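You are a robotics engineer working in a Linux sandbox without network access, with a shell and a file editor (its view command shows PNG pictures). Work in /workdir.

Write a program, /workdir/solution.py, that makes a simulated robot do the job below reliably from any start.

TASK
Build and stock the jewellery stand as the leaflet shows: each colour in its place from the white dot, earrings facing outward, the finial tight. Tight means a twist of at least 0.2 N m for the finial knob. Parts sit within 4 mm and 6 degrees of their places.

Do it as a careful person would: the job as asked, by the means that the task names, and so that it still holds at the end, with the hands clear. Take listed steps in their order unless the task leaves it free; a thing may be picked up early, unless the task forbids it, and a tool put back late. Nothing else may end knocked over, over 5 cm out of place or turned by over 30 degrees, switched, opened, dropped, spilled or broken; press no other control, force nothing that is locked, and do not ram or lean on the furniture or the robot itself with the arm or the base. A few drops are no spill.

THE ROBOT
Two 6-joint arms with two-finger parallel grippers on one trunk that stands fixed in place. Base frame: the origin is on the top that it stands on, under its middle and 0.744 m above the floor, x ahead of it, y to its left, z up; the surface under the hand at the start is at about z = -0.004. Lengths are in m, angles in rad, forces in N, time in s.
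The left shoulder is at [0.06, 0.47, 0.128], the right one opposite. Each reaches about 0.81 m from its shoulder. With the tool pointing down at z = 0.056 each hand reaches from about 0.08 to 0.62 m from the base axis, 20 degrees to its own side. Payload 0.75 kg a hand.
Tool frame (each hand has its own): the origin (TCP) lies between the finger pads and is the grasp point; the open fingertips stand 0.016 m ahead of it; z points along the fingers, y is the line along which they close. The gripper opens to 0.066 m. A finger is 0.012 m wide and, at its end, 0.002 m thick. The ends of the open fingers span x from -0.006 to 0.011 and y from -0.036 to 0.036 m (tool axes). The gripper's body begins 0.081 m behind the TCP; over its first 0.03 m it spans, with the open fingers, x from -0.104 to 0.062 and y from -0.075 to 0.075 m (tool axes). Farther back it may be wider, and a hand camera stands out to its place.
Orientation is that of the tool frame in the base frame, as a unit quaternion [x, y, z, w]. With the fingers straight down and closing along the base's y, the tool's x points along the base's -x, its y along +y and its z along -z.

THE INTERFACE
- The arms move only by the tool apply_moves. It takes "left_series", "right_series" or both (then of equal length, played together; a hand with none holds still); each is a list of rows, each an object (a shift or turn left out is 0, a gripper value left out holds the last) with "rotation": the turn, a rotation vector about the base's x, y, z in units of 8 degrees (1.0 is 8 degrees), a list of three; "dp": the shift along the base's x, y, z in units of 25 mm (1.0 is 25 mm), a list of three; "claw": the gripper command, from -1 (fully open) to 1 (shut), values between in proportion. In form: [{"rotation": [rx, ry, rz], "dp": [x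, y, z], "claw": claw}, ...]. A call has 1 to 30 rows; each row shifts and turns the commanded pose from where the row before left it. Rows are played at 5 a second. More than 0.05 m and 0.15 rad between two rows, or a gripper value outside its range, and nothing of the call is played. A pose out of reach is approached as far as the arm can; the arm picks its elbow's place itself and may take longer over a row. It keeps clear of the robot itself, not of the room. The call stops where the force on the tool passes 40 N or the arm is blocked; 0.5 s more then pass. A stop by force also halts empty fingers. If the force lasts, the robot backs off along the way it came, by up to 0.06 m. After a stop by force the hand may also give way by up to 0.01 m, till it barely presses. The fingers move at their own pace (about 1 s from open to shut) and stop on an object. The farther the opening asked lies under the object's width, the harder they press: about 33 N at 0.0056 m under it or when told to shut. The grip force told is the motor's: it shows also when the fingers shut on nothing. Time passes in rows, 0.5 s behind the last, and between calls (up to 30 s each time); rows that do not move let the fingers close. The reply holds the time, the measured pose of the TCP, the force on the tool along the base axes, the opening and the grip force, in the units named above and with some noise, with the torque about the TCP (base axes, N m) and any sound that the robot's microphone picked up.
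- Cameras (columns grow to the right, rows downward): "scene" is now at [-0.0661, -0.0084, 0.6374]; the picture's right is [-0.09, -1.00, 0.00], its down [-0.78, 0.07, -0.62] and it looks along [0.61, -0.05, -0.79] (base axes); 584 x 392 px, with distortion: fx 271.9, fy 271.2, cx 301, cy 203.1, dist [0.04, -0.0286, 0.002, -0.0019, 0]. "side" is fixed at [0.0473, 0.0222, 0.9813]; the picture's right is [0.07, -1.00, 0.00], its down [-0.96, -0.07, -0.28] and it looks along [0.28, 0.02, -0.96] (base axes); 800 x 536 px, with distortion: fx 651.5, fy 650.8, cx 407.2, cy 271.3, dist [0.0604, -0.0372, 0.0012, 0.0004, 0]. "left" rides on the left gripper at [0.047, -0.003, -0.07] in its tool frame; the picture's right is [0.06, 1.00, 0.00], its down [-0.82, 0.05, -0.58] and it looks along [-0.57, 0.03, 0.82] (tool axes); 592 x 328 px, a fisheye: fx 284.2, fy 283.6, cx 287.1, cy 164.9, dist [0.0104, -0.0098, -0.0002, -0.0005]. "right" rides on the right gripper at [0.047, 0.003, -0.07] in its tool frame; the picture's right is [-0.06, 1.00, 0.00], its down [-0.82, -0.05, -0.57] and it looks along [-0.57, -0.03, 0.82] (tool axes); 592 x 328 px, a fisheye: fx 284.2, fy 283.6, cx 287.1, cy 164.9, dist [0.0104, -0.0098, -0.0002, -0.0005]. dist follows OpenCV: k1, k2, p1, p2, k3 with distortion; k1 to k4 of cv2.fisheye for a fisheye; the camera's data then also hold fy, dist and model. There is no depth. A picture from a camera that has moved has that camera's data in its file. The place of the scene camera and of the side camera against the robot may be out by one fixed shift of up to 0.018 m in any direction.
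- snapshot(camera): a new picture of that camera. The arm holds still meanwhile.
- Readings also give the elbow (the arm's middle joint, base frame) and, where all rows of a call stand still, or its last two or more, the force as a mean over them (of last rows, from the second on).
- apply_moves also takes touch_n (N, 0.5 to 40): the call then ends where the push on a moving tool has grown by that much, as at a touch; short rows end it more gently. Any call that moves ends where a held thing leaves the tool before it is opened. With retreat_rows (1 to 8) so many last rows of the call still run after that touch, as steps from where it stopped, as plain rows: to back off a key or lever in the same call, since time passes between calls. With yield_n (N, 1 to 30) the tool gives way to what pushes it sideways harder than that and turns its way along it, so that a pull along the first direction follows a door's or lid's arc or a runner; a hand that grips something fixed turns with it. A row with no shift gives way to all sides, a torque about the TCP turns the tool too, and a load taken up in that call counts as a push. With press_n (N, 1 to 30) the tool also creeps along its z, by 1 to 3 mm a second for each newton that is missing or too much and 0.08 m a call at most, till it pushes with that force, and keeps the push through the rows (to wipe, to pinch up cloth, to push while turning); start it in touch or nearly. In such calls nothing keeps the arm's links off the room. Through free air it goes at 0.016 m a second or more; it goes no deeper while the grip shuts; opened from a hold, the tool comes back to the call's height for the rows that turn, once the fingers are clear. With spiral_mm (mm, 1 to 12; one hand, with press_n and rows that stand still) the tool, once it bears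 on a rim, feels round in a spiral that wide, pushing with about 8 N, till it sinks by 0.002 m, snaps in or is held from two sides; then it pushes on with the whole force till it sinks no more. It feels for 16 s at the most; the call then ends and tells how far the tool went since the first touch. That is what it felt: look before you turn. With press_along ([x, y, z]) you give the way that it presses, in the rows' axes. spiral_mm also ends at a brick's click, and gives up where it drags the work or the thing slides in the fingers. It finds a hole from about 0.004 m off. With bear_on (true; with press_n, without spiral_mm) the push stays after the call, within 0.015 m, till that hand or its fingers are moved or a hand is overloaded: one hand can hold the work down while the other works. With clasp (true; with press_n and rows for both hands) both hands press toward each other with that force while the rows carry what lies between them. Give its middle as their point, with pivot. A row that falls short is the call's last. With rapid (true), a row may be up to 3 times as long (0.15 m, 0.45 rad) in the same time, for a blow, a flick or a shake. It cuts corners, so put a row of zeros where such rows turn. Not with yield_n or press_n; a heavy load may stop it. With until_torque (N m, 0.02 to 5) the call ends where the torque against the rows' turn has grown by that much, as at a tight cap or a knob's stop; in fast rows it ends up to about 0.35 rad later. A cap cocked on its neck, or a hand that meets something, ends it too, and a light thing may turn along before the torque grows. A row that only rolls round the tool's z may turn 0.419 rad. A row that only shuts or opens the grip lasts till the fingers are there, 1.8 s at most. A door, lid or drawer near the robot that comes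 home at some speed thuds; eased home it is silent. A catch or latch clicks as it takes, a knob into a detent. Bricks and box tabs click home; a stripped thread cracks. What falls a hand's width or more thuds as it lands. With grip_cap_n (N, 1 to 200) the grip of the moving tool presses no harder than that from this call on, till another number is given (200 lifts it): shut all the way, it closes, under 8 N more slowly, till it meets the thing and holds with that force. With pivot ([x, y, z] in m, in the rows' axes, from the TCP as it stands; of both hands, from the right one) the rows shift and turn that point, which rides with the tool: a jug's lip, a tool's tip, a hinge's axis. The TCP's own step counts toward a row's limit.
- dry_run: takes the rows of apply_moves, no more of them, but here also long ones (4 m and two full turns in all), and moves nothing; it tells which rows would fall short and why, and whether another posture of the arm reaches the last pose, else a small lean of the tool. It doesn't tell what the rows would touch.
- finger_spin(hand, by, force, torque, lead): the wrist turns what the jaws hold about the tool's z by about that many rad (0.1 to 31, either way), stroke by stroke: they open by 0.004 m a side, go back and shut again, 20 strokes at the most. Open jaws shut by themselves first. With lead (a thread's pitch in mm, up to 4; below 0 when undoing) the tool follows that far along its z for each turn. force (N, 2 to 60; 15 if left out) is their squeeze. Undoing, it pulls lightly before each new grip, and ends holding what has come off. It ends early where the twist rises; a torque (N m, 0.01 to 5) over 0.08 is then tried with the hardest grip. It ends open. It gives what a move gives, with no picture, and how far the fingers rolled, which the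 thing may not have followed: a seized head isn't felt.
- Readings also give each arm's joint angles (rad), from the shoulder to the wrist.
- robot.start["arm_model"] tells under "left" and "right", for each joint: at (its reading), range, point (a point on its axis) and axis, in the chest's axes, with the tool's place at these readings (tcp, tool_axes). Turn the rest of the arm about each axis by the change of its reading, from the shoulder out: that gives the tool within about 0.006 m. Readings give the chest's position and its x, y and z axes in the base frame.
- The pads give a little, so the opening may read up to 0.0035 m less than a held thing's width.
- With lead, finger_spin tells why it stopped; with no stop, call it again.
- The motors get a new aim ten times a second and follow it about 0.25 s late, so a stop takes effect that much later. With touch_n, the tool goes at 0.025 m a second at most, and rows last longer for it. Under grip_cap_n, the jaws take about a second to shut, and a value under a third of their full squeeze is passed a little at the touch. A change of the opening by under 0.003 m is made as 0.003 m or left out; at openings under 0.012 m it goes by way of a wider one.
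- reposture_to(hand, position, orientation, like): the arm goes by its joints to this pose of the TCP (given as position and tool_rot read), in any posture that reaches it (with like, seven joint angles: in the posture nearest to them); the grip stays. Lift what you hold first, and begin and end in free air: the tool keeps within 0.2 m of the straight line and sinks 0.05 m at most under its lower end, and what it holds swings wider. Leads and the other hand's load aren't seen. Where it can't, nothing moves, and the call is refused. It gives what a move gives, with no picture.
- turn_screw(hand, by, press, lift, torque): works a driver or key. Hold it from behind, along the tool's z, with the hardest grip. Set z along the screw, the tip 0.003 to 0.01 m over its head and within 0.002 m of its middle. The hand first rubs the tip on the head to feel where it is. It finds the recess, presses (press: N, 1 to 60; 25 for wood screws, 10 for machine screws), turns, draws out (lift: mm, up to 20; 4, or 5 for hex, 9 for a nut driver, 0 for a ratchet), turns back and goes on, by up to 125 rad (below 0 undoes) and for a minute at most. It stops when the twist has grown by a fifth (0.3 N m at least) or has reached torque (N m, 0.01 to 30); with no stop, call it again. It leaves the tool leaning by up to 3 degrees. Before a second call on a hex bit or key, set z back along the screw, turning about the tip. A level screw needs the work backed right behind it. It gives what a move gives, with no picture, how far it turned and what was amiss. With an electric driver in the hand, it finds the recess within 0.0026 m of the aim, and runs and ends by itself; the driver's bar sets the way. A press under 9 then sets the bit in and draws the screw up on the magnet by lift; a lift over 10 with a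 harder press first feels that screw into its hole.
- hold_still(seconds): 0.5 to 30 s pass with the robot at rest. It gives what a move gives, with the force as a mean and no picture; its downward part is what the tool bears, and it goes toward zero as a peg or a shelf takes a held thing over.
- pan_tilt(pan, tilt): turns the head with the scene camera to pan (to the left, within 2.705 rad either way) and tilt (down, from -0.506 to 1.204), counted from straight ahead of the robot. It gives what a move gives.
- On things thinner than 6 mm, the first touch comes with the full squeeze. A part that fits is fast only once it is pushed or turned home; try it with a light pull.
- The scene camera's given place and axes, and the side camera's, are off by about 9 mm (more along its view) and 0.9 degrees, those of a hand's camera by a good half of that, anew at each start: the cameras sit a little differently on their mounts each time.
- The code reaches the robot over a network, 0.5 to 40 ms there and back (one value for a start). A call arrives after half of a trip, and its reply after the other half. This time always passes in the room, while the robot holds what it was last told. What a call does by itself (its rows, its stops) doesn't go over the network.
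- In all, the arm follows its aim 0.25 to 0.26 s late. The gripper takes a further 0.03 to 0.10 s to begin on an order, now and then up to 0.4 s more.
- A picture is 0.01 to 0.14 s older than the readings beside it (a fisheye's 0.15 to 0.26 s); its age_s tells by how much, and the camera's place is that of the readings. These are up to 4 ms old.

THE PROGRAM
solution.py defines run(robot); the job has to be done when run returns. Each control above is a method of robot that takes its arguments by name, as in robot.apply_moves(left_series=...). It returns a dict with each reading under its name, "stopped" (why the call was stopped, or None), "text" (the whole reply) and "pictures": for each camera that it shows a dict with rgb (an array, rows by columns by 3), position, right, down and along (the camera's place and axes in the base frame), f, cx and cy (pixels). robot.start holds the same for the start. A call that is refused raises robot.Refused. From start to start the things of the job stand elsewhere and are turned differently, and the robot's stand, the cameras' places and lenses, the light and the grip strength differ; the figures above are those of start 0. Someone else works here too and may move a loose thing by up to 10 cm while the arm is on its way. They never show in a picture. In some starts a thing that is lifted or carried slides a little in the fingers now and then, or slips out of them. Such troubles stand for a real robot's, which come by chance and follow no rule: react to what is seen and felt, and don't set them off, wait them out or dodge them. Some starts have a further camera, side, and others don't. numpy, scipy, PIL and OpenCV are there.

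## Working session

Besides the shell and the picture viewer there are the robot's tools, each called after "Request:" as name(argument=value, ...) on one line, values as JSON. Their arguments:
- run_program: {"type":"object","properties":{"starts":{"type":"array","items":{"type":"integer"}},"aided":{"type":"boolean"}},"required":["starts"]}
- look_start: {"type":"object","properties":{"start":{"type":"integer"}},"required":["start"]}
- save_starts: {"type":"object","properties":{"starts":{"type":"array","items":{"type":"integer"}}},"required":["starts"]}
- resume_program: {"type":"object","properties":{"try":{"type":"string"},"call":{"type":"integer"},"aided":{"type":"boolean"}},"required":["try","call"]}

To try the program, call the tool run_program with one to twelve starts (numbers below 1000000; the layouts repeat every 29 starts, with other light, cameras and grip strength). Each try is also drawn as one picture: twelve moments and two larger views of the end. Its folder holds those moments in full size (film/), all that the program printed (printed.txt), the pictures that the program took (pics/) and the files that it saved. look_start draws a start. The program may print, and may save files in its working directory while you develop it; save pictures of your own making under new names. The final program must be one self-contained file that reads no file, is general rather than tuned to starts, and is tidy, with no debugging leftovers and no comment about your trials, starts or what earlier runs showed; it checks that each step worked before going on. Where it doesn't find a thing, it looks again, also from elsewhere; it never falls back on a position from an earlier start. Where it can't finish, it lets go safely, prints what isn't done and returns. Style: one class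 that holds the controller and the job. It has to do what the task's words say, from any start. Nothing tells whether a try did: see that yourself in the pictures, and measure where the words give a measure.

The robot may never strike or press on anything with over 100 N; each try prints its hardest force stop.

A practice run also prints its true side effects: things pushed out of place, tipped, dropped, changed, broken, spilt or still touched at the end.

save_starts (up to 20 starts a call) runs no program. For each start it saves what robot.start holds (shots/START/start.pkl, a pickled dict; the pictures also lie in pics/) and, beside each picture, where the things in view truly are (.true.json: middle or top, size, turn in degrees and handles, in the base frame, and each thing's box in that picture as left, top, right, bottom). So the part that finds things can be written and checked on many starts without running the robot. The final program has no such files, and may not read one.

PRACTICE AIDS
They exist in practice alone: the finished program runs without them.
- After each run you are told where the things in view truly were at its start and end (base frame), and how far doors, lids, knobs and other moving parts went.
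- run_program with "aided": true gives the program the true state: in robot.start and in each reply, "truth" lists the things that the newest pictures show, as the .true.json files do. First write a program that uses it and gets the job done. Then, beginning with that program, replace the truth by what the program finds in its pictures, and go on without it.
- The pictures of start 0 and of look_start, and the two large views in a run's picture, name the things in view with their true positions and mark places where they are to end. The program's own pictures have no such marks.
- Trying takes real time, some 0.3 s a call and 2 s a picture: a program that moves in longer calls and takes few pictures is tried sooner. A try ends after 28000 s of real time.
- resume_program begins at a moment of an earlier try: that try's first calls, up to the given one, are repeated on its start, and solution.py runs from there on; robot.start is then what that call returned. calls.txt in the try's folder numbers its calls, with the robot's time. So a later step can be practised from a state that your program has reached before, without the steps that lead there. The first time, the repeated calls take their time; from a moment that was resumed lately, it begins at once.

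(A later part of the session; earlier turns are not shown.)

Request:
run_program(starts=[222,223,224,225,226,227,228,229,230,231])

```text
start 222: the program ran to its end; ended at 1923 s after 1108 calls; force stops 0; side effects: none; picture: runs/050_start222/film.png
truly, at the start (base frame, m): jewellery stand base middle [0.33, 0.099, 0.011], turned -101.0 degrees; stand post middle [0.166, -0.288, 0.092], turned -175.0 degrees; ring tier middle [0.461, 0.329, 0.027], turned -88.0 degrees; header sign middle [0.468, 0.024, 0.011], turned -103.0 degrees; ring cone middle [0.354, -0.041, 0.022], turned -1.0 degrees; resin ring middle [0.206, -0.083, 0.003], turned -104.0 degrees; ring cone middle [0.264, -0.028, 0.022], turned 17.0 degrees; resin ring middle [0.121, 0.042, 0.003], turned 152.0 degrees; ring cone middle [0.301, -0.284, 0.008], turned 170.0 degrees; resin ring middle [0.071, -0.081, 0.003], turned 60.0 degrees; ring cone middle [0.332, -0.296, 0.022], turned -164.0 degrees; resin ring middle [0.487, -0.272, 0.003], turned 114.0 degrees; drop earring card middle [0.312, 0.379, 0.031], turned -78.0 degrees; drop earring card middle [0.282, 0.304, 0.031], turned -78.0 degrees; drop earring card middle [0.254, 0.435, 0.031], turned -78.0 degrees; drop earring card middle [0.325, 0.313, 0.031], turned -78.0 degrees
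truly, at the end (base frame, m): jewellery stand base middle [0.33, 0.101, 0.011], turned -108.0 degrees; stand post middle [0.33, 0.101, 0.097], turned 164.0 degrees; ring tier middle [0.33, 0.101, 0.128], turned -19.0 degrees; header sign middle [0.33, 0.101, 0.169], turned -109.0 degrees; ring cone middle [0.312, 0.138, 0.125], turned -43.0 degrees; resin ring middle [0.312, 0.138, 0.121], turned 108.0 degrees; ring cone middle [0.366, 0.119, 0.125], turned -128.0 degrees; resin ring middle [0.293, 0.085, 0.121], turned 5.0 degrees; ring cone middle [0.347, 0.064, 0.125], turned 52.0 degrees; resin ring middle [0.346, 0.064, 0.121], turned 17.0 degrees; ring cone middle [0.293, 0.083, 0.125], turned 129.0 degrees; resin ring middle [0.366, 0.118, 0.121], turned -168.0 degrees; drop earring card middle [0.284, 0.151, 0.036], turned -138.0 degrees; drop earring card middle [0.264, 0.087, 0.036], turned -78.0 degrees; drop earring card middle [0.309, 0.036, 0.036], turned -18.0 degrees; drop earring card middle [0.375, 0.051, 0.036], turned 42.0 degrees

start 223: the program ran to its end; ended at 1699 s after 973 calls; force stops 0; side effects: none; picture: runs/050_start223/film.png
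truly, at the start (base frame, m): jewellery stand base middle [0.259, 0.082, 0.01], turned -85.0 degrees; stand post middle [0.201, -0.23, 0.093], turned 31.0 degrees; ring tier middle [0.386, 0.323, 0.027], turned -75.0 degrees; header sign middle [0.417, 0.146, 0.01], turned -40.0 degrees; ring cone middle [0.238, -0.086, 0.021], turned 168.0 degrees; resin ring middle [0.11, 0.031, 0.002], turned 164.0 degrees; ring cone middle [0.18, -0.145, 0.021], turned -131.0 degrees; resin ring middle [0.091, 0.123, 0.002], turned 25.0 degrees; ring cone middle [0.379, -0.258, 0.021], turned 128.0 degrees; resin ring middle [0.187, -0.05, 0.002], turned -3.0 degrees; ring cone middle [0.518, -0.109, 0.007], turned -9.0 degrees; resin ring middle [0.473, -0.054, 0.002], turned 12.0 degrees; drop earring card middle [0.241, 0.333, 0.031], turned -93.0 degrees; drop earring card middle [0.192, 0.267, 0.031], turned -93.0 degrees; drop earring card middle [0.199, 0.404, 0.031], turned -93.0 degrees; drop earring card middle [0.237, 0.265, 0.031], turned -93.0 degrees
truly, at the end (base frame, m): jewellery stand base middle [0.258, 0.083, 0.01], turned -86.0 degrees; stand post middle [0.258, 0.083, 0.098], turned 5.0 degrees; ring tier middle [0.258, 0.083, 0.13], turned 93.0 degrees; header sign middle [0.259, 0.083, 0.172], turned -86.0 degrees; ring cone middle [0.227, 0.111, 0.127], turned -166.0 degrees; resin ring middle [0.227, 0.111, 0.123], turned -13.0 degrees; ring cone middle [0.286, 0.114, 0.127], turned -126.0 degrees; resin ring middle [0.231, 0.051, 0.123], turned -69.0 degrees; ring cone middle [0.231, 0.052, 0.127], turned -106.0 degrees; resin ring middle [0.289, 0.055, 0.123], turned -165.0 degrees; ring cone middle [0.289, 0.056, 0.127], turned -84.0 degrees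; resin ring middle [0.287, 0.115, 0.123], turned -15.0 degrees; drop earring card middle [0.196, 0.114, 0.035], turned -117.0 degrees; drop earring card middle [0.201, 0.045, 0.035], turned -56.0 degrees; drop earring card middle [0.263, 0.013, 0.035], turned 3.0 degrees; drop earring card middle [0.321, 0.052, 0.035], turned 64.0 degrees

start 224: the program ran to its end; ended at 1752 s after 989 calls; force stops 0; side effects: none; picture: runs/050_start224/film.png
truly, at the start (base frame, m): jewellery stand base middle [0.266, 0.015, 0.012], turned 92.0 degrees; stand post middle [0.303, -0.179, 0.095], turned 96.0 degrees; ring tier middle [0.423, 0.235, 0.029], turned -70.0 degrees; header sign middle [0.418, 0.115, 0.011], turned 38.0 degrees; ring cone middle [0.493, -0.335, 0.023], turned -94.0 degrees; resin ring middle [0.448, 0.043, 0.004], turned 174.0 degrees; ring cone middle [0.331, -0.28, 0.023], turned 20.0 degrees; resin ring middle [0.414, -0.41, 0.004], turned 23.0 degrees; ring cone middle [0.382, -0.121, 0.023], turned 156.0 degrees; resin ring middle [0.13, -0.301, 0.004], turned 12.0 degrees; ring cone middle [0.358, -0.219, 0.023], turned 116.0 degrees; resin ring middle [0.536, -0.209, 0.004], turned 119.0 degrees; drop earring card middle [0.285, 0.293, 0.032], turned -72.0 degrees; drop earring card middle [0.262, 0.214, 0.032], turned -72.0 degrees; drop earring card middle [0.221, 0.345, 0.032], turned -72.0 degrees; drop earring card middle [0.306, 0.227, 0.032], turned -72.0 degrees
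truly, at the end (base frame, m): jewellery stand base middle [0.267, 0.015, 0.012], turned 88.0 degrees; stand post middle [0.268, 0.015, 0.1], turned 178.0 degrees; ring tier middle [0.267, 0.015, 0.132], turned 177.0 degrees; header sign middle [0.267, 0.015, 0.174], turned -93.0 degrees; ring cone middle [0.298, 0.043, 0.129], turned 1.0 degrees; resin ring middle [0.296, -0.015, 0.125], turned 157.0 degrees; ring cone middle [0.239, 0.046, 0.129], turned -66.0 degrees; resin ring middle [0.298, 0.043, 0.125], turned 162.0 degrees; ring cone middle [0.296, -0.016, 0.129], turned 3.0 degrees; resin ring middle [0.24, 0.046, 0.125], turned -171.0 degrees; ring cone middle [0.237, -0.014, 0.129], turned 157.0 degrees; resin ring middle [0.236, -0.014, 0.125], turned 161.0 degrees; drop earring card middle [0.326, -0.022, 0.037], turned 58.0 degrees; drop earring card middle [0.329, 0.046, 0.037], turned 118.0 degrees; drop earring card middle [0.27, 0.085, 0.037], turned 178.0 degrees; drop earring card middle [0.208, 0.052, 0.037], turned -122.0 degrees

start 225: the program ran to its end; ended at 1792 s after 986 calls; force stops 0; side effects: none; picture: runs/050_start225/film.png
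truly, at the start (base frame, m): jewellery stand base middle [0.336, 0.075, 0.006], turned -90.0 degrees; stand post middle [0.391, -0.282, 0.092], turned 78.0 degrees; ring tier middle [0.427, 0.292, 0.023], turned 116.0 degrees; header sign middle [0.488, 0.102, 0.006], turned 53.0 degrees; ring cone middle [0.504, -0.165, 0.017], turned 51.0 degrees; resin ring middle [0.19, -0.066, -0.002], turned -73.0 degrees; ring cone middle [0.289, -0.195, 0.017], turned -155.0 degrees; resin ring middle [0.639, -0.117, -0.002], turned 53.0 degrees; ring cone middle [0.569, -0.061, 0.017], turned 48.0 degrees; resin ring middle [0.271, -0.138, -0.002], turned 104.0 degrees; ring cone middle [0.318, -0.274, 0.017], turned -112.0 degrees; resin ring middle [0.278, -0.078, -0.002], turned 120.0 degrees; drop earring card middle [0.3, 0.398, 0.027], turned -101.0 degrees; drop earring card middle [0.24, 0.337, 0.027], turned -101.0 degrees; drop earring card middle [0.267, 0.476, 0.027], turned -101.0 degrees; drop earring card middle [0.286, 0.328, 0.027], turned -101.0 degrees
truly, at the end (base frame, m): jewellery stand base middle [0.334, 0.079, 0.006], turned -104.0 degrees; stand post middle [0.334, 0.078, 0.098], turned 167.0 degrees; ring tier middle [0.334, 0.079, 0.131], turned 165.0 degrees; header sign middle [0.334, 0.078, 0.174], turned 76.0 degrees; ring cone middle [0.356, 0.041, 0.127], turned 124.0 degrees; resin ring middle [0.313, 0.116, 0.123], turned 145.0 degrees; ring cone middle [0.372, 0.101, 0.127], turned 162.0 degrees; resin ring middle [0.297, 0.058, 0.123], turned 14.0 degrees; ring cone middle [0.313, 0.116, 0.127], turned 45.0 degrees; resin ring middle [0.355, 0.042, 0.123], turned 112.0 degrees; ring cone middle [0.297, 0.057, 0.127], turned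 61.0 degrees; resin ring middle [0.372, 0.1, 0.123], turned 38.0 degrees; drop earring card middle [0.283, 0.128, 0.032], turned -134.0 degrees; drop earring card middle [0.265, 0.058, 0.032], turned -74.0 degrees; drop earring card middle [0.318, 0.009, 0.032], turned -14.0 degrees; drop earring card middle [0.386, 0.029, 0.032], turned 46.0 degrees

start 226: the program ran to its end; ended at 1908 s after 1067 calls; force stops 0; side effects: none; picture: runs/050_start226/film.png
truly, at the start (base frame, m): jewellery stand base middle [0.274, 0.057, 0.005], turned -157.0 degrees; stand post middle [0.061, -0.171, 0.087], turned 63.0 degrees; ring tier middle [0.4, 0.334, 0.022], turned 90.0 degrees; header sign middle [0.436, 0.109, 0.005], turned -80.0 degrees; ring cone middle [0.425, -0.314, 0.016], turned 166.0 degrees; resin ring middle [0.316, -0.268, -0.003], turned 39.0 degrees; ring cone middle [0.305, -0.182, 0.002], turned 73.0 degrees; resin ring middle [0.231, -0.183, -0.003], turned -80.0 degrees; ring cone middle [0.164, -0.111, 0.016], turned 98.0 degrees; resin ring middle [0.131, -0.247, -0.003], turned 138.0 degrees; ring cone middle [0.212, -0.285, 0.016], turned -23.0 degrees; resin ring middle [0.289, -0.197, -0.003], turned 9.0 degrees; drop earring card middle [0.237, 0.316, 0.026], turned -81.0 degrees; drop earring card middle [0.202, 0.242, 0.026], turned -81.0 degrees; drop earring card middle [0.182, 0.377, 0.026], turned -81.0 degrees; drop earring card middle [0.247, 0.248, 0.026], turned -81.0 degrees
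truly, at the end (base frame, m): jewellery stand base middle [0.273, 0.058, 0.005], turned -169.0 degrees; stand post middle [0.273, 0.058, 0.093], turned -78.0 degrees; ring tier middle [0.273, 0.058, 0.125], turned -80.0 degrees; header sign middle [0.273, 0.058, 0.167], turned 10.0 degrees; ring cone middle [0.249, 0.024, 0.121], turned -57.0 degrees; resin ring middle [0.297, 0.092, 0.118], turned 145.0 degrees; ring cone middle [0.239, 0.082, 0.121], turned -73.0 degrees; resin ring middle [0.24, 0.082, 0.118], turned 95.0 degrees; ring cone middle [0.297, 0.092, 0.121], turned 8.0 degrees; resin ring middle [0.249, 0.023, 0.118], turned -92.0 degrees; ring cone middle [0.307, 0.034, 0.121], turned -118.0 degrees; resin ring middle [0.306, 0.033, 0.118], turned -140.0 degrees; drop earring card middle [0.296, 0.124, 0.03], turned 161.0 degrees; drop earring card middle [0.228, 0.11, 0.03], turned -139.0 degrees; drop earring card middle [0.204, 0.045, 0.03], turned -79.0 degrees; drop earring card middle [0.251, -0.007, 0.03], turned -19.0 degrees

start 227: the program ran to its end; ended at 1047 s after 538 calls; force stops 0; side effects: none; picture: runs/050_start227/film.png
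truly, at the start (base frame, m): jewellery stand base middle [0.331, -0.072, 0.009], turned -95.0 degrees; stand post middle [0.448, -0.267, 0.094], turned 14.0 degrees; ring tier middle [0.391, 0.126, 0.026], turned 124.0 degrees; header sign middle [0.479, -0.157, 0.009], turned 79.0 degrees; ring cone middle [0.487, -0.342, 0.006], turned 79.0 degrees; resin ring middle [0.183, -0.179, 0.001], turned -25.0 degrees; ring cone middle [0.302, -0.275, 0.021], turned -141.0 degrees; resin ring middle [0.265, -0.485, 0.001], turned 106.0 degrees; ring cone middle [0.296, -0.203, 0.021], turned 151.0 degrees; resin ring middle [0.223, -0.257, 0.001], turned 80.0 degrees; ring cone middle [0.378, -0.444, 0.021], turned -125.0 degrees; resin ring middle [0.237, -0.433, 0.001], turned -65.0 degrees; drop earring card middle [0.26, 0.202, 0.03], turned -84.0 degrees; drop earring card middle [0.222, 0.127, 0.03], turned -84.0 degrees; drop earring card middle [0.207, 0.266, 0.03], turned -84.0 degrees; drop earring card middle [0.268, 0.132, 0.03], turned -84.0 degrees
truly, at the end (base frame, m): jewellery stand base middle [0.33, -0.073, 0.009], turned -94.0 degrees; stand post middle [0.331, -0.073, 0.099], turned -5.0 degrees; ring tier middle [0.331, -0.073, 0.132], turned 175.0 degrees; header sign middle [0.479, -0.157, 0.009], turned 79.0 degrees; ring cone middle [0.221, -0.339, 0.006], turned -4.0 degrees; resin ring middle [0.183, -0.179, 0.001], turned -25.0 degrees; ring cone middle [0.302, -0.275, 0.021], turned -141.0 degrees; resin ring middle [0.265, -0.485, 0.001], turned 106.0 degrees; ring cone middle [0.296, -0.203, 0.021], turned 151.0 degrees; resin ring middle [0.223, -0.257, 0.001], turned 80.0 degrees; ring cone middle [0.378, -0.444, 0.021],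 turned -125.0 degrees; resin ring middle [0.237, -0.433, 0.001], turned -65.0 degrees; drop earring card middle [0.272, -0.033, 0.035], turned -124.0 degrees; drop earring card middle [0.267, -0.103, 0.035], turned -64.0 degrees; drop earring card middle [0.324, -0.144, 0.035], turned -5.0 degrees; drop earring card middle [0.388, -0.113, 0.035], turned 55.0 degrees
Stopped at: cone (the right hand was stopped). Not done: cone, cone, cone, cone, yellow ring, red ring, teal ring, white ring, sign, finial, tightening the finial.

start 228: the program ran to its end; ended at 2022 s after 1128 calls; force stops 0; side effects: none; picture: runs/050_start228/film.png
truly, at the start (base frame, m): jewellery stand base middle [0.302, -0.01, 0.003], turned -95.0 degrees; stand post middle [0.024, -0.25, 0.085], turned -76.0 degrees; ring tier middle [0.426, 0.227, 0.02], turned -92.0 degrees; header sign middle [0.441, 0.016, 0.003], turned -112.0 degrees; ring cone middle [0.207, -0.22, 0.014], turned -158.0 degrees; resin ring middle [0.208, -0.324, -0.005], turned 2.0 degrees; ring cone middle [0.343, -0.439, 0.014], turned -165.0 degrees; resin ring middle [0.473, -0.347, -0.005], turned -56.0 degrees; ring cone middle [0.162, -0.254, 0.014], turned -88.0 degrees; resin ring middle [0.291, -0.136, -0.005], turned 60.0 degrees; ring cone middle [0.167, -0.086, 0.014], turned -111.0 degrees; resin ring middle [0.268, -0.188, -0.005], turned 127.0 degrees; drop earring card middle [0.288, 0.205, 0.023], turned -102.0 degrees; drop earring card middle [0.231, 0.148, 0.023], turned -102.0 degrees; drop earring card middle [0.258, 0.281, 0.023], turned -102.0 degrees; drop earring card middle [0.275, 0.139, 0.023], turned -102.0 degrees
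truly, at the end (base frame, m): jewellery stand base middle [0.303, -0.009, 0.003], turned -106.0 degrees; stand post middle [0.303, -0.009, 0.091], turned 75.0 degrees; ring tier middle [0.303, -0.009, 0.122], turned -106.0 degrees; header sign middle [0.303, -0.009, 0.164], turned -106.0 degrees; ring cone middle [0.323, -0.045, 0.119], turned 11.0 degrees; resin ring middle [0.283, 0.028, 0.115], turned -111.0 degrees; ring cone middle [0.266, -0.029, 0.119], turned 174.0 degrees; resin ring middle [0.267, -0.028, 0.115], turned 40.0 degrees; ring cone middle [0.283, 0.028, 0.119], turned 150.0 degrees; resin ring middle [0.322, -0.044, 0.115], turned 43.0 degrees; ring cone middle [0.339, 0.012, 0.119], turned 179.0 degrees; resin ring middle [0.339, 0.012, 0.115], turned -122.0 degrees; drop earring card middle [0.255, 0.041, 0.028], turned -136.0 degrees; drop earring card middle [0.237, -0.026, 0.028], turned -76.0 degrees; drop earring card middle [0.284, -0.076, 0.028], turned -16.0 degrees; drop earring card middle [0.351, -0.057, 0.028], turned 44.0 degrees

start 229: the program ran to its end; ended at 1800 s after 994 calls; force stops 0; side effects: none; picture: runs/050_start229/film.png
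truly, at the start (base frame, m): jewellery stand base middle [0.236, 0.038, 0.004], turned 171.0 degrees; stand post middle [0.206, -0.246, 0.085], turned 29.0 degrees; ring tier middle [0.466, 0.291, 0.02], turned -112.0 degrees; header sign middle [0.408, 0.136, 0.004], turned 81.0 degrees; ring cone middle [0.266, -0.112, 0.015], turned -98.0 degrees; resin ring middle [0.234, -0.157, -0.004], turned -42.0 degrees; ring cone middle [0.35, -0.366, 0.015], turned -11.0 degrees; resin ring middle [0.586, -0.139, -0.004], turned 12.0 degrees; ring cone middle [0.484, -0.282, 0.015], turned -176.0 degrees; resin ring middle [0.491, -0.104, -0.004], turned 121.0 degrees; ring cone middle [0.334, -0.175, 0.015], turned -18.0 degrees; resin ring middle [0.288, -0.281, -0.004], turned 78.0 degrees; drop earring card middle [0.312, 0.283, 0.024], turned -87.0 degrees; drop earring card middle [0.27, 0.214, 0.024], turned -87.0 degrees; drop earring card middle [0.264, 0.349, 0.024], turned -87.0 degrees; drop earring card middle [0.315, 0.216, 0.024], turned -87.0 degrees
truly, at the end (base frame, m): jewellery stand base middle [0.237, 0.037, 0.004], turned 154.0 degrees; stand post middle [0.237, 0.037, 0.091], turned -115.0 degrees; ring tier middle [0.237, 0.037, 0.122], turned -115.0 degrees; header sign middle [0.237, 0.037, 0.164], turned 154.0 degrees; ring cone middle [0.276, 0.051, 0.119], turned 139.0 degrees; resin ring middle [0.275, 0.051, 0.115], turned -157.0 degrees; ring cone middle [0.224, 0.076, 0.119], turned 174.0 degrees; resin ring middle [0.225, 0.076, 0.115], turned 115.0 degrees; ring cone middle [0.198, 0.024, 0.119], turned 8.0 degrees; resin ring middle [0.198, 0.023, 0.115], turned -109.0 degrees; ring cone middle [0.251, -0.001, 0.119],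 turned -103.0 degrees; resin ring middle [0.251, -0.002, 0.115], turned -82.0 degrees; drop earring card middle [0.293, 0.076, 0.029], turned 124.0 degrees; drop earring card middle [0.232, 0.105, 0.029], turned -176.0 degrees; drop earring card middle [0.176, 0.066, 0.029], turned -116.0 degrees; drop earring card middle [0.181, -0.002, 0.029], turned -56.0 degrees

start 230: the program ran to its end; ended at 1881 s after 1035 calls; force stops 0; side effects: none; picture: runs/050_start230/film.png
truly, at the start (base frame, m): jewellery stand base middle [0.329, 0.156, 0.009], turned -84.0 degrees; stand post middle [0.64, -0.024, 0.096], turned -90.0 degrees; ring tier middle [0.4, 0.378, 0.027], turned -71.0 degrees; header sign middle [0.484, 0.193, 0.009], turned -104.0 degrees; ring cone middle [0.311, 0.025, 0.021], turned 82.0 degrees; resin ring middle [0.303, -0.208, 0.001], turned -130.0 degrees; ring cone middle [0.514, -0.005, 0.021], turned -122.0 degrees; resin ring middle [0.192, 0.075, 0.001], turned -16.0 degrees; ring cone middle [0.443, -0.237, 0.021], turned -47.0 degrees; resin ring middle [0.314, -0.137, 0.001], turned -177.0 degrees; ring cone middle [0.11, -0.188, 0.006], turned 133.0 degrees; resin ring middle [0.167, -0.168, 0.001], turned 95.0 degrees; drop earring card middle [0.285, 0.416, 0.031], turned -82.0 degrees; drop earring card middle [0.247, 0.339, 0.031], turned -82.0 degrees; drop earring card middle [0.227, 0.481, 0.031], turned -82.0 degrees; drop earring card middle [0.294, 0.345, 0.031], turned -82.0 degrees
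truly, at the end (base frame, m): jewellery stand base middle [0.33, 0.155, 0.009], turned -85.0 degrees; stand post middle [0.33, 0.155, 0.102], turned 6.0 degrees; ring tier middle [0.329, 0.156, 0.135], turned 5.0 degrees; header sign middle [0.329, 0.155, 0.179], turned 95.0 degrees; ring cone middle [0.357, 0.189, 0.131], turned -94.0 degrees; resin ring middle [0.296, 0.184, 0.127], turned -106.0 degrees; ring cone middle [0.296, 0.183, 0.131], turned -138.0 degrees; resin ring middle [0.301, 0.122, 0.127], turned -92.0 degrees; ring cone middle [0.302, 0.122, 0.131], turned -76.0 degrees; resin ring middle [0.363, 0.128, 0.127], turned -151.0 degrees; ring cone middle [0.363, 0.128, 0.131], turned -29.0 degrees; resin ring middle [0.357, 0.189, 0.127], turned 50.0 degrees; drop earring card middle [0.265, 0.186, 0.035], turned -115.0 degrees; drop earring card middle [0.27, 0.113, 0.035], turned -55.0 degrees; drop earring card middle [0.337, 0.081, 0.035], turned 5.0 degrees; drop earring card middle [0.394, 0.125, 0.035], turned 66.0 degrees

start 231: the program ran to its end; ended at 1970 s after 1112 calls; force stops 0; side effects: none; picture: runs/050_start231/film.png
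truly, at the start (base frame, m): jewellery stand base middle [0.184, 0.036, 0.011], turned 84.0 degrees; stand post middle [0.505, -0.133, 0.097], turned 25.0 degrees; ring tier middle [0.386, 0.32, 0.029], turned -124.0 degrees; header sign middle [0.524, -0.017, 0.011], turned -85.0 degrees; ring cone middle [0.306, -0.254, 0.023], turned -38.0 degrees; resin ring middle [0.242, -0.307, 0.003], turned 78.0 degrees; ring cone middle [0.383, -0.003, 0.023], turned -116.0 degrees; resin ring middle [0.361, 0.109, 0.003], turned -32.0 degrees; ring cone middle [0.345, 0.146, 0.008], turned -19.0 degrees; resin ring middle [0.185, -0.18, 0.003], turned 62.0 degrees; ring cone middle [0.423, -0.353, 0.008], turned -177.0 degrees; resin ring middle [0.324, -0.109, 0.003], turned 55.0 degrees; drop earring card middle [0.244, 0.276, 0.033], turned -95.0 degrees; drop earring card middle [0.19, 0.209, 0.033], turned -95.0 degrees; drop earring card middle [0.203, 0.352, 0.033], turned -95.0 degrees; drop earring card middle [0.237, 0.205, 0.033], turned -95.0 degrees
truly, at the end (base frame, m): jewellery stand base middle [0.182, 0.04, 0.011], turned 76.0 degrees; stand post middle [0.181, 0.041, 0.103], turned -14.0 degrees; ring tier middle [0.181, 0.041, 0.137], turned -105.0 degrees; header sign middle [0.181, 0.041, 0.181], turned -104.0 degrees; ring cone middle [0.144, 0.019, 0.133], turned -26.0 degrees; resin ring middle [0.202, 0.003, 0.129], turned -4.0 degrees; ring cone middle [0.159, 0.078, 0.133], turned -115.0 degrees; resin ring middle [0.22, 0.063, 0.129], turned -40.0 degrees; ring cone middle [0.219, 0.062, 0.133], turned 124.0 degrees; resin ring middle [0.16, 0.079, 0.129], turned -13.0 degrees; ring cone middle [0.203, 0.003, 0.133], turned 42.0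 degrees; resin ring middle [0.144, 0.02, 0.129], turned -51.0 degrees; drop earring card middle [0.233, -0.01, 0.038], turned 46.0 degrees; drop earring card middle [0.251, 0.061, 0.038], turned 106.0 degrees; drop earring card middle [0.199, 0.111, 0.038], turned 166.0 degrees; drop earring card middle [0.129, 0.09, 0.038], turned -134.0 degrees
```

View /workdir/runs/050_start227/film.png

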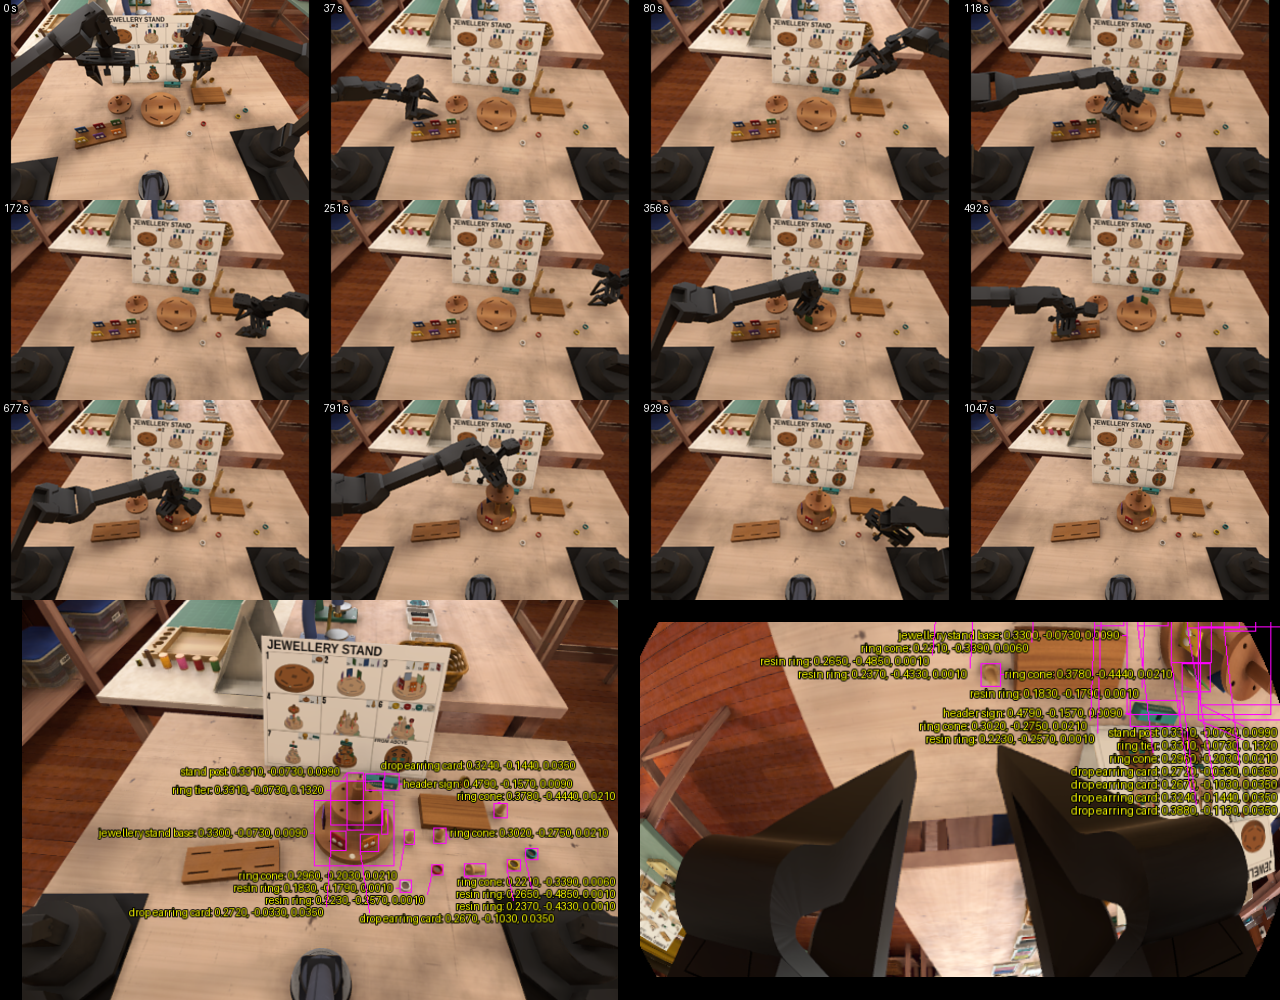

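```bash
cd /workdir/runs/050_start227; ls; ls pics | wc -l; ls pics | tail -30; tail -150 calls.txt | cut -c1-170
```

```text
calls.txt
film
film.png
pics
printed.txt
solution.py
324
547_right.json
547_right.png
550_right.json
550_right.png
552_right.json
552_right.png
556_right.json
556_right.png
559_right.json
559_right.png
561_right.json
561_right.png
565_right.json
565_right.png
567_right.json
567_right.png
569_right.json
569_right.png
573_right.json
573_right.png
575_right.json
575_right.png
580_right.json
580_right.png
584_right.json
584_right.png
587_right.json
587_right.png
589_right.json
589_right.png
389 745.0 s apply_moves
390 746.3 s apply_moves
391 747.2 s apply_moves
392 750.9 s apply_moves
393 750.9 s snapshot
394 755.9 s apply_moves
395 759.4 s apply_moves
396 759.4 s snapshot
397 762.8 s apply_moves
398 762.8 s snapshot
399 764.8 s apply_moves
400 766.1 s apply_moves
401 767.4 s apply_moves
402 767.4 s snapshot
403 769.4 s apply_moves
404 770.7 s apply_moves
405 770.7 s snapshot
406 771.7 s apply_moves
407 774.2 s apply_moves
408 778.3 s apply_moves
409 778.3 s snapshot
410 781.1 s apply_moves
411 782.4 s apply_moves
412 782.4 s snapshot
413 783.9 s apply_moves
414 785.2 s apply_moves
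415 786.7 s apply_moves
416 788.6 s apply_moves
417 790.5 s apply_moves
418 792.5 s apply_moves
419 794.4 s apply_moves
420 796.3 s apply_moves
421 798.2 s apply_moves
422 800.1 s apply_moves
423 801.5 s apply_moves
424 802.8 s apply_moves
425 803.7 s apply_moves
426 809.2 s apply_moves
427 809.2 s snapshot
428 811.4 s apply_moves
429 811.4 s snapshot
430 817.5 s apply_moves
431 820.8 s apply_moves
432 820.8 s snapshot
433 828.1 s apply_moves
434 828.1 s snapshot
435 830.2 s apply_moves
436 831.6 s apply_moves
437 832.9 s apply_moves
438 834.2 s apply_moves
439 835.5 s apply_moves
440 835.5 s snapshot
441 837.5 s apply_moves
442 837.5 s snapshot
443 838.6 s apply_moves
444 841.6 s apply_moves
445 845.9 s apply_moves
446 845.9 s snapshot
447 847.7 s apply_moves
448 849.6 s apply_moves
449 849.6 s snapshot
450 851.1 s apply_moves
451 852.6 s apply_moves
452 854.0 s apply_moves
453 854.9 s apply_moves
454 857.8 s apply_moves
455 857.8 s snapshot
456 860.2 s apply_moves
457 860.2 s snapshot
458 871.3 s apply_moves
459 872.6 s apply_moves
460 872.6 s snapshot
461 874.0 s apply_moves
462 875.9 s apply_moves
463 878.9 s apply_moves
464 878.9 s snapshot
465 886.3 s apply_moves
466 886.3 s snapshot
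467 887.9 s apply_moves
468 889.8 s apply_moves
469 892.7 s apply_moves
470 892.7 s snapshot
471 900.2 s apply_moves
472 900.2 s snapshot
473 901.8 s apply_moves
474 903.7 s apply_moves
475 906.6 s apply_moves
476 906.6 s snapshot
477 918.1 s apply_moves
478 919.6 s apply_moves
479 919.6 s snapshot
480 921.8 s apply_moves
481 921.8 s snapshot
482 922.8 s apply_moves
483 924.9 s apply_moves
484 928.8 s apply_moves
485 928.8 s snapshot
486 940.0 s apply_moves
487 940.0 s snapshot
488 942.1 s apply_moves
489 943.5 s apply_moves
490 944.8 s apply_moves
491 944.8 s snapshot
492 945.7 s apply_moves
493 948.1 s apply_moves
494 950.4 s apply_moves
495 950.4 s snapshot
496 962.7 s apply_moves
497 963.8 s apply_moves
498 963.8 s snapshot
499 966.0 s apply_moves
500 966.0 s snapshot
501 967.0 s apply_moves
502 969.1 s apply_moves
503 973.0 s apply_moves
504 973.0 s snapshot
505 981.9 s apply_moves
506 981.9 s snapshot
507 984.0 s apply_moves
508 984.0 s snapshot
509 984.8 s apply_moves
510 986.9 s apply_moves
511 990.9 s apply_moves
512 990.9 s snapshot
513 1002.1 s apply_moves
514 1002.1 s snapshot
515 1004.1 s apply_moves
516 1004.1 s snapshot
517 1005.2 s apply_moves
518 1007.5 s apply_moves
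519 1009.9 s apply_moves
520 1009.9 s snapshot
521 1017.3 s apply_moves
522 1017.3 s snapshot
523 1019.4 s apply_moves
524 1020.8 s apply_moves
525 1022.1 s apply_moves
526 1023.4 s apply_moves
527 1023.4 s snapshot
528 1024.4 s apply_moves
529 1026.7 s apply_moves
530 1029.0 s apply_moves
531 1029.0 s snapshot
532 1036.2 s apply_moves
533 1036.2 s snapshot
534 1038.4 s apply_moves
535 1038.4 s snapshot
536 1039.4 s apply_moves
537 1041.7 s apply_moves
538 1046.8 s apply_moves
```

```bash
cd /workdir/runs/050_start227; ls pics/*.png | tail -32 | tr '\n' ' '; cat pics/589_right.json; cd ../../dev; python mont.py /tmp/v/b.png 4 0.6 $(ls ../runs/050_start227/pics/*.png | tail -28); cat src/5_move.py
```

```text
pics/490_right.png pics/492_right.png pics/496_right.png pics/499_right.png pics/505_right.png pics/507_right.png pics/510_right.png pics/515_right.png pics/517_right.png pics/521_right.png pics/523_right.png pics/527_right.png pics/530_right.png pics/532_right.png pics/537_right.png pics/539_right.png pics/543_right.png pics/547_right.png pics/550_right.png pics/552_right.png pics/556_right.png pics/559_right.png pics/561_right.png pics/565_right.png pics/567_right.png pics/569_right.png pics/573_right.png pics/575_right.png pics/580_right.png pics/584_right.png pics/587_right.png pics/589_right.png {"position": [0.2248, -0.4224, 0.0715], "right": [-0.9975, -0.0516, 0.0486], "down": [0.0241, 0.3979, 0.9172], "along": [-0.0667, 0.916, -0.3956], "f": 284.2, "cx": 287.1, "cy": 164.9, "fy": 283.6, "dist": [0.0104, -0.0098, -0.0002, -0.0005], "model": "fisheye", "age_s": 0.246}    # Moving the arms.

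    def balls(self, arm, q, gap):
        """Centres and radii of balls that cover an arm, and what it holds, at joint readings q."""
        _, upper, fore, _, _, tool = self.links(arm, q)
        finger = FINGER_BALLS + [0, gap / 2, 0, 0]
        hand = np.vstack([finger, finger * [1, -1, 1, 1], HAND_BALLS])
        if arm.held:
            edges = arm.held.form.edges
            points = carry(self.grip(arm), edges[::1 + len(edges) // 30, :3] * self.scale)
            hand = np.vstack([hand, np.c_[points, np.zeros(len(points))]])
        along = np.outer([0.05, 0.11, 0.17, 0.23, 0.29], UP)
        centres = [carry(tool, hand[:, :3]), carry(fore, along), carry(upper, along[2:])]
        return np.concatenate(centres, -2), np.r_[hand[:, 3], [0.06] * 8]

    def room(self, arm, q, gap, ignore=(), floor=0.03, enough=0.04):
        """The free distance round an arm for each row of joint readings, up to enough.

        Furniture may stand beyond the farthest part, so the room ends there."""
        centres, radii = self.balls(arm, q, gap)
        poses = [self.pose(thing) for thing in self.things]
        far = max([0.65] + [M[0, 3] + 0.09 for thing, M in zip(self.things, poses) if thing.kind in GRASPS])
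        free = centres[..., 2] - radii - self.pose(self.table)[2, 3]
        free = np.minimum(free - np.where(free > 0, floor, 0.03), far - centres[..., 0] - radii).clip(None, enough)
        for thing, M in zip(self.things, poses):
            if thing is not arm.held and all(thing is not t for t in ignore):
                form = thing.form
                near = norm(centres - M[:3, 3] - M[:3, 2] * form.height / 2) - radii < \
                    np.hypot(form.radius, form.height / 2) + enough
                near[..., -3:] &= thing.kind != "pedestal"
                points = carry(inverse(M), centres[near]) / self.scale
                gaps = distance(form.solids, points) * self.scale - np.broadcast_to(radii, near.shape)[near]
                free[near] = np.minimum(free[near], gaps)
        others, sizes = self.balls(self.other(arm), self.other(arm).waits, WIDEST)
        gaps = cdist(centres.reshape(-1, 3), [HEAD, *others[sizes > 0.012]]) - [0.2, *sizes[sizes > 0.012]]
        return np.minimum(free, gaps.min(1).reshape(free.shape) - radii).min(-1)

    def other(self, arm):
        return self.arms[arm is self.arms[0]]

    def grip(self, arm):
        """The pose of the held thing in the tool's axes."""
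        return inverse(self.pose(arm)) @ self.pose(arm.held)

    def play(self, arm, commands, gap=None, **options):
        """Commands a list of joint angles, a row each. Tells whether the call ran to its end."""
        poses = links(arm.shoulder, np.vstack([arm.command, *commands]))[-1]
        shifts, turns = np.diff(poses[:, :3, 3], axis=0), twist(poses[1:] @ inverse(poses[:-1]))[:, 3:]
        rows = []
        for shift, rotation in zip(shifts.round(8), turns.round(8)):
            n = int(max(norm(shift) / 0.049, norm(rotation) / 0.148)) + 1
            rows += [{"dp": list(shift / n / 0.025), "rotation": list(rotation / n / (8 * DEG))} for _ in range(n)]
        if gap is not None:
            rows[0]["claw"] = float(np.clip(1 - 2 * gap / WIDEST, -1, 1))
        for first in range(0, len(rows), 30):
            self.take(self.robot.apply_moves(**{arm.name + "_series": rows[first:first + 30]}, **options))
            if self.reading["stopped"] or "out of reach" in self.reading["text"]:
                arm.command, arm.unsure = arm.q - droop(arm.q), 1
                self.check_hold(arm)
                return False
        arm.command = np.array(commands[-1])
        return True

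    def take(self, reading):
        self.reading = reading
        for arm in self.arms:
            self.read(arm)

    def follow(self, arm, path, gap=None, free=True, **options):
        """Moves through a list of joint readings, allowing for the joints' droop and friction."""
        commands, last, lag = [], arm.q, 0
        for q in path:
            lag, last = np.clip(lag + (q - last) / 0.0015, -1, 1), q
            commands.append(q - droop(q) + lag * FRICTION_LAG)
        arrived = self.play(arm, commands + commands[-1:] * 3, gap, **options)
        if arrived and free and arm.force[2] < 8:
            arm.command += arm.unsure * (arm.q - path[-1])
            arm.unsure = max(0.3, arm.unsure * 0.7)
        return arrived

    def straight(self, arm, start, goal, step):
        """Joint readings along a straight way of the tool between two poses."""
        move = twist(inverse(start) @ goal)
        count = int(max(norm(move[:3]), 0.15 * norm(move[3:])) / step) + 1
        return self.joints(arm, start @ motion(np.outer(np.arange(1, count + 1) / count, move)))

    def slide(self, arm, goal, step=0.01, **options):
        """Moves the tool straight to a pose."""
        path = self.straight(arm, self.pose(arm), goal, step)
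        if slack(path).min() < -0.1:
            raise RuntimeError("the " + arm.name + " arm cannot reach")
        return self.follow(arm, path, **options)

    def spaced(self, arm, stops, step=0.04):
        """Joint angles along straight runs between stops, about step apart at the tool."""
        path = []
        for a, b in zip(stops, stops[1:]):
            poses = links(arm.shoulder, np.linspace(a, b, 7))[-1]
            moves = 6 * twist(inverse(poses[:-1]) @ poses[1:])
            count = max(norm(moves[:, :3]).max(), 0.29 * norm(moves[:, 3:]).max(), 0.2 * abs(b - a).max()) / step
            path += list(np.linspace(a, b, int(count) + 2)[1:])

    def travel(self, arm, goal, gap=None):
        """Goes through free air to the joint readings goal."""
        if self.active not in (None, arm):
            self.park()
        gap = None if arm.held else gap
        self.active, widest = arm, max(arm.opening, gap or 0)
        ends = np.array([arm.q, goal])
        tips, rooms = self.links(arm, ends)[-1][:, :3, 3], self.room(arm, ends, widest)

        def is_free(a, b):
            run = self.spaced(arm, [a, b], 0.025)
            away = norm(self.links(arm, run)[-1][:, None, :3, 3] - tips)
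            return (self.room(arm, run, widest) > np.minimum(0.035, (rooms - 0.004 + 0.15 * away).min(1))).all()

        bends = ends
        for attempt in range(1, 400):
            if is_free(*bends):
                break
            detour = ends + self.rng.normal(size=(2, 6)) * 0.3 * (attempt > 6)
            detour[:, 1] -= 0.1 * (attempt % 7)
            bends = [new if is_free(end, new) else old for end, old, new in zip(ends, bends, detour.clip(LOWER, UPPER))]
        else:
            raise RuntimeError("no free way for the " + arm.name + " arm")
        bends = [bend for bend, end in zip(bends, ends) if (bend != end).any()]
        *path, before, _ = arm.q, *self.spaced(arm, [arm.q, *bends, goal])
        if not self.follow(arm, path[1:] + [goal + (before - goal) * rest for rest in (1, 0.4, 0.1, 0)], gap):
            raise RuntimeError("the " + arm.name + " arm was stopped on its way")

    def park(self):
        """One arm works at a time, while the other waits."""
        if self.active:
            self.travel(self.active, self.active.waits)
        self.active = None

    def viewpoints(self, arm, point, distances):
        """Joint readings, clear of everything, from which a hand's camera sees a point beyond the fingers."""
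        sight = arm.mount[:3, 3] + np.outer(distances, [-np.sin(0.33), 0, np.cos(0.33)])
        poses = frame(point) @ approaches(np.arange(-60, 61, 10))[:, :, None] @ frame(-sight)
        q = self.joints(arm, poses.reshape(-1, 4, 4))
        q = q[slack(q) > 0.1]
        return q[self.room(arm, q, WIDEST) > 0.036]

    def look_at(self, point, distance, whim=0.0, side=(0, 0, 0), slant=0.65, arms=None):
        """Takes a hand's camera to a slanting view of a point, from the given side if it can.

        With whim it picks the place more freely."""
        options = []
        for arm in arms or self.arms:
            q = self.viewpoints(arm, point, distance * np.array([1, 1.2, 1.5]))
            rays = (self.links(arm, q)[-1] @ arm.mount)[:, :3, 3] - point
            cost = 4 * abs(np.arccos(unit(rays)[:, 2]) - slant) + 3 * norm(rays) / distance + 0.3 * norm(q - arm.q)
            cost += 0.1 / slack(q) + whim * self.rng.random(len(q)) + 3 * self.hidden(point + 0.12 * rays, rays)
            cost += 3 * bool(arm.held) - 5 * unit(rays * [1, 1, 0]) @ side
            options += [(c, arm, joints) for c, joints in zip(cost, q)]
        if not options:
            raise RuntimeError("no view of the place at %.2f, %.2f" % tuple(point[:2]))
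        _, arm, q = min(options, key=lambda option: option[0])
        self.travel(arm, q, WIDEST)
        return self.snap(arm)

    def hidden(self, points, rays):
        """Which of the rays from these points are blocked by some thing."""
        result = np.zeros(len(rays), bool)
        for thing in self.things:
            M = inverse(self.pose(thing)) / self.scale
            result |= blocked(thing.form.solids, carry(M, points), rays @ M[:3, :3].T)
        return result
```

View /tmp/v/b.png

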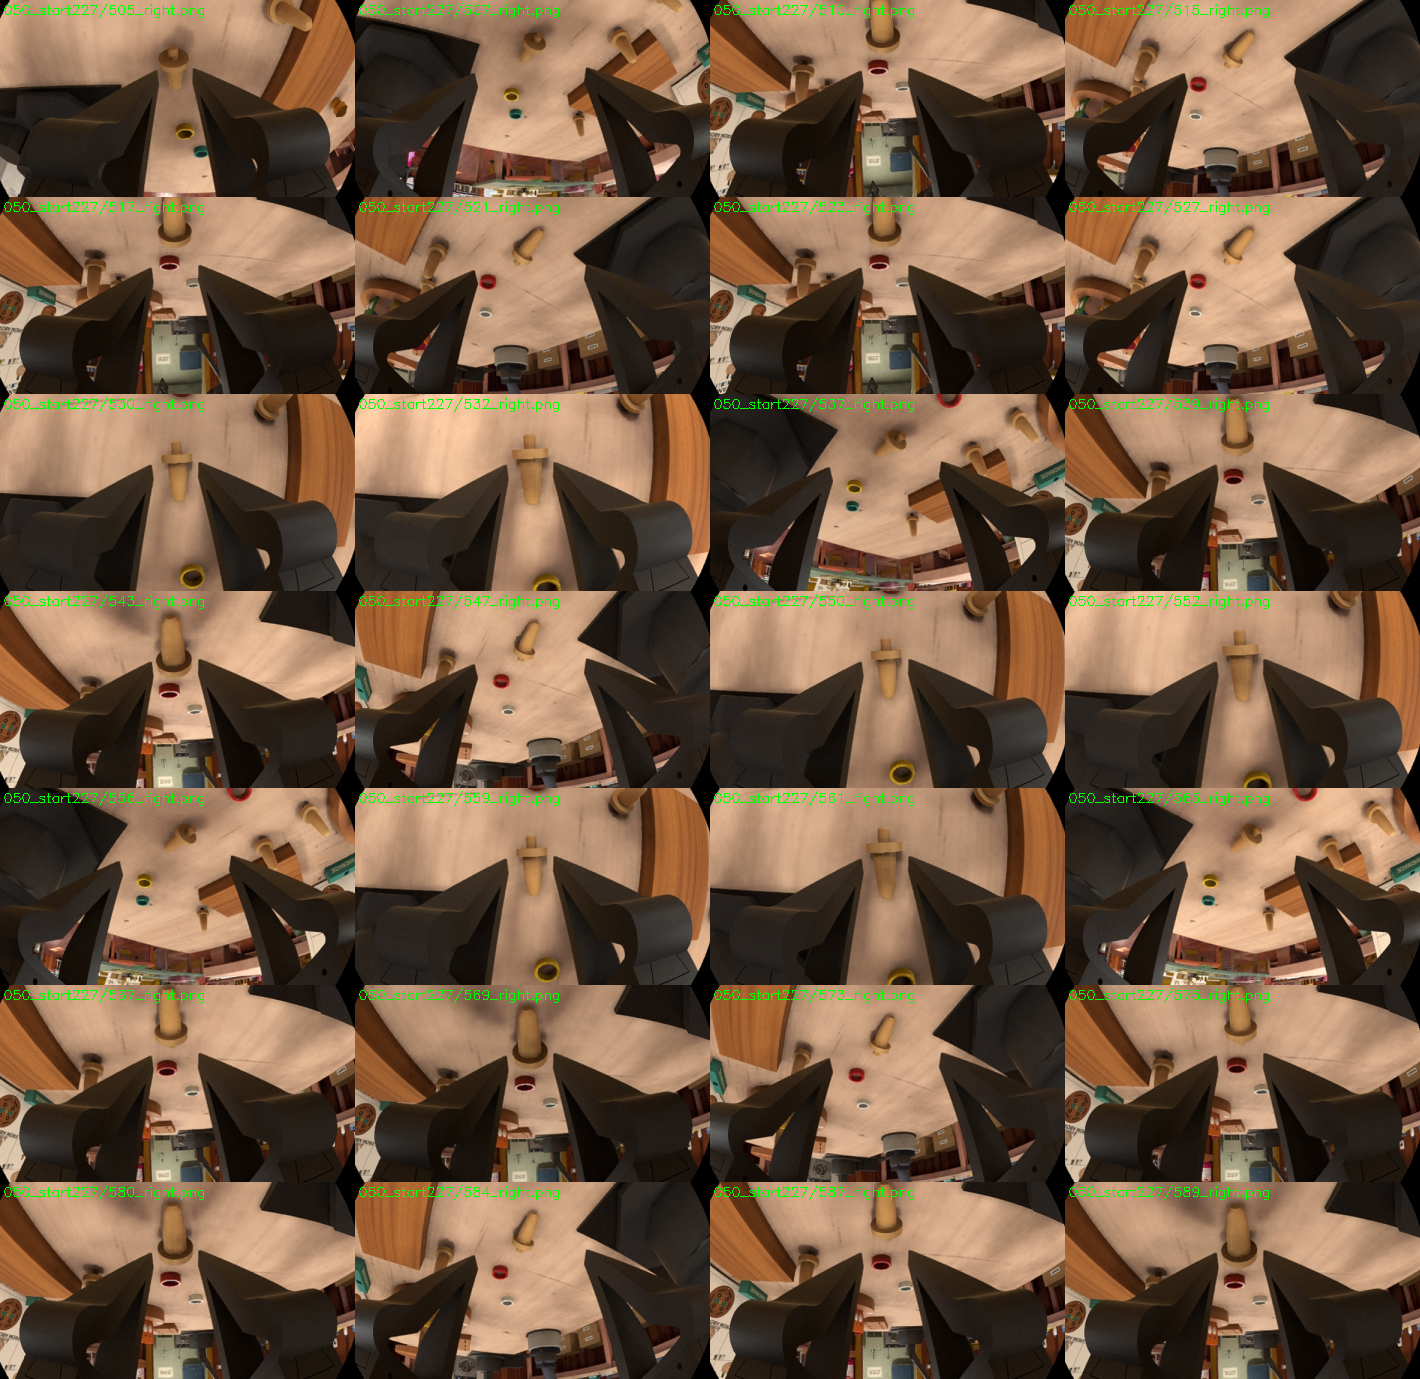

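```bash
cd /workdir; cp dev/sol_dev.py solution.py; grep -n "pedestal" dev/src/*.py; grep -n "HAND_BALLS\|FINGER_BALLS" -A3 dev/src/1_geom.py dev/src/2_shapes.py | head -30; grep -h "TEXT" runs/04*/log.txt | sed 's/^[0-9]* t[0-9]* //' | sed 's/[0-9.-]\+/N/g' | sort | uniq -c | sort -rn | head -20 | cut -c1-300
```

```text
dev/src/2_shapes.py:72:    "pedestal": shape(50, 4, [[(70, 0), (70, 160)]], [(105, 105, 0, 50)]),
dev/src/4_est.py:25:            self.new_thing("pedestal", self.table, frame(arm.shoulder[:3, 3] * [1, 1, 0]), [0] * 6)
dev/src/5_move.py:30:                near[..., -3:] &= thing.kind != "pedestal"
dev/src/1_geom.py:94:FINGER_BALLS = np.array([[1, 1.2, 13.5, 2], [7.5, 1.2, 13.5, 2], [-1, 3, 6, 3], [8, 3, 6, 3], [-3, 5.5, -3, 5],
dev/src/1_geom.py-95-                         [8, 6, -3, 5], [-6, 9, -15, 7], [9, 9, -15, 7], [-10, 13, -30, 10], [9, 13, -30, 10],
dev/src/1_geom.py-96-                         [-16, 16, -50, 14], [13, 16, -50, 14], [-18, 16, -70, 15], [10, 16, -70, 15]]) * MM
dev/src/1_geom.py:97:HAND_BALLS = np.array([[0, -55, -103, 27], [0, -20, -103, 27], [0, 20, -103, 27], [0, 55, -103, 27],
dev/src/1_geom.py-98-                       [50, 0, -79, 14], [40, 0, -100, 15], [-80, 0, -103, 30], [-45, 0, -125, 22],
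dev/src/1_geom.py-99-                       [0, 0, -140, 40], [0, 0, -195, 55]]) * MM
dev/src/1_geom.py-100-
      3 TEXT ['stopped in row N (left hand): the held thing left the tool; the commanded pose is now the measured one']
      1 TEXT ['stopped in row N (right hand): the held thing left the tool; the commanded pose is now the measured one']
      1 TEXT ['heard: thud', 'stopped in row N (right hand): the held thing left the tool; the commanded pose is now the measured one']
```

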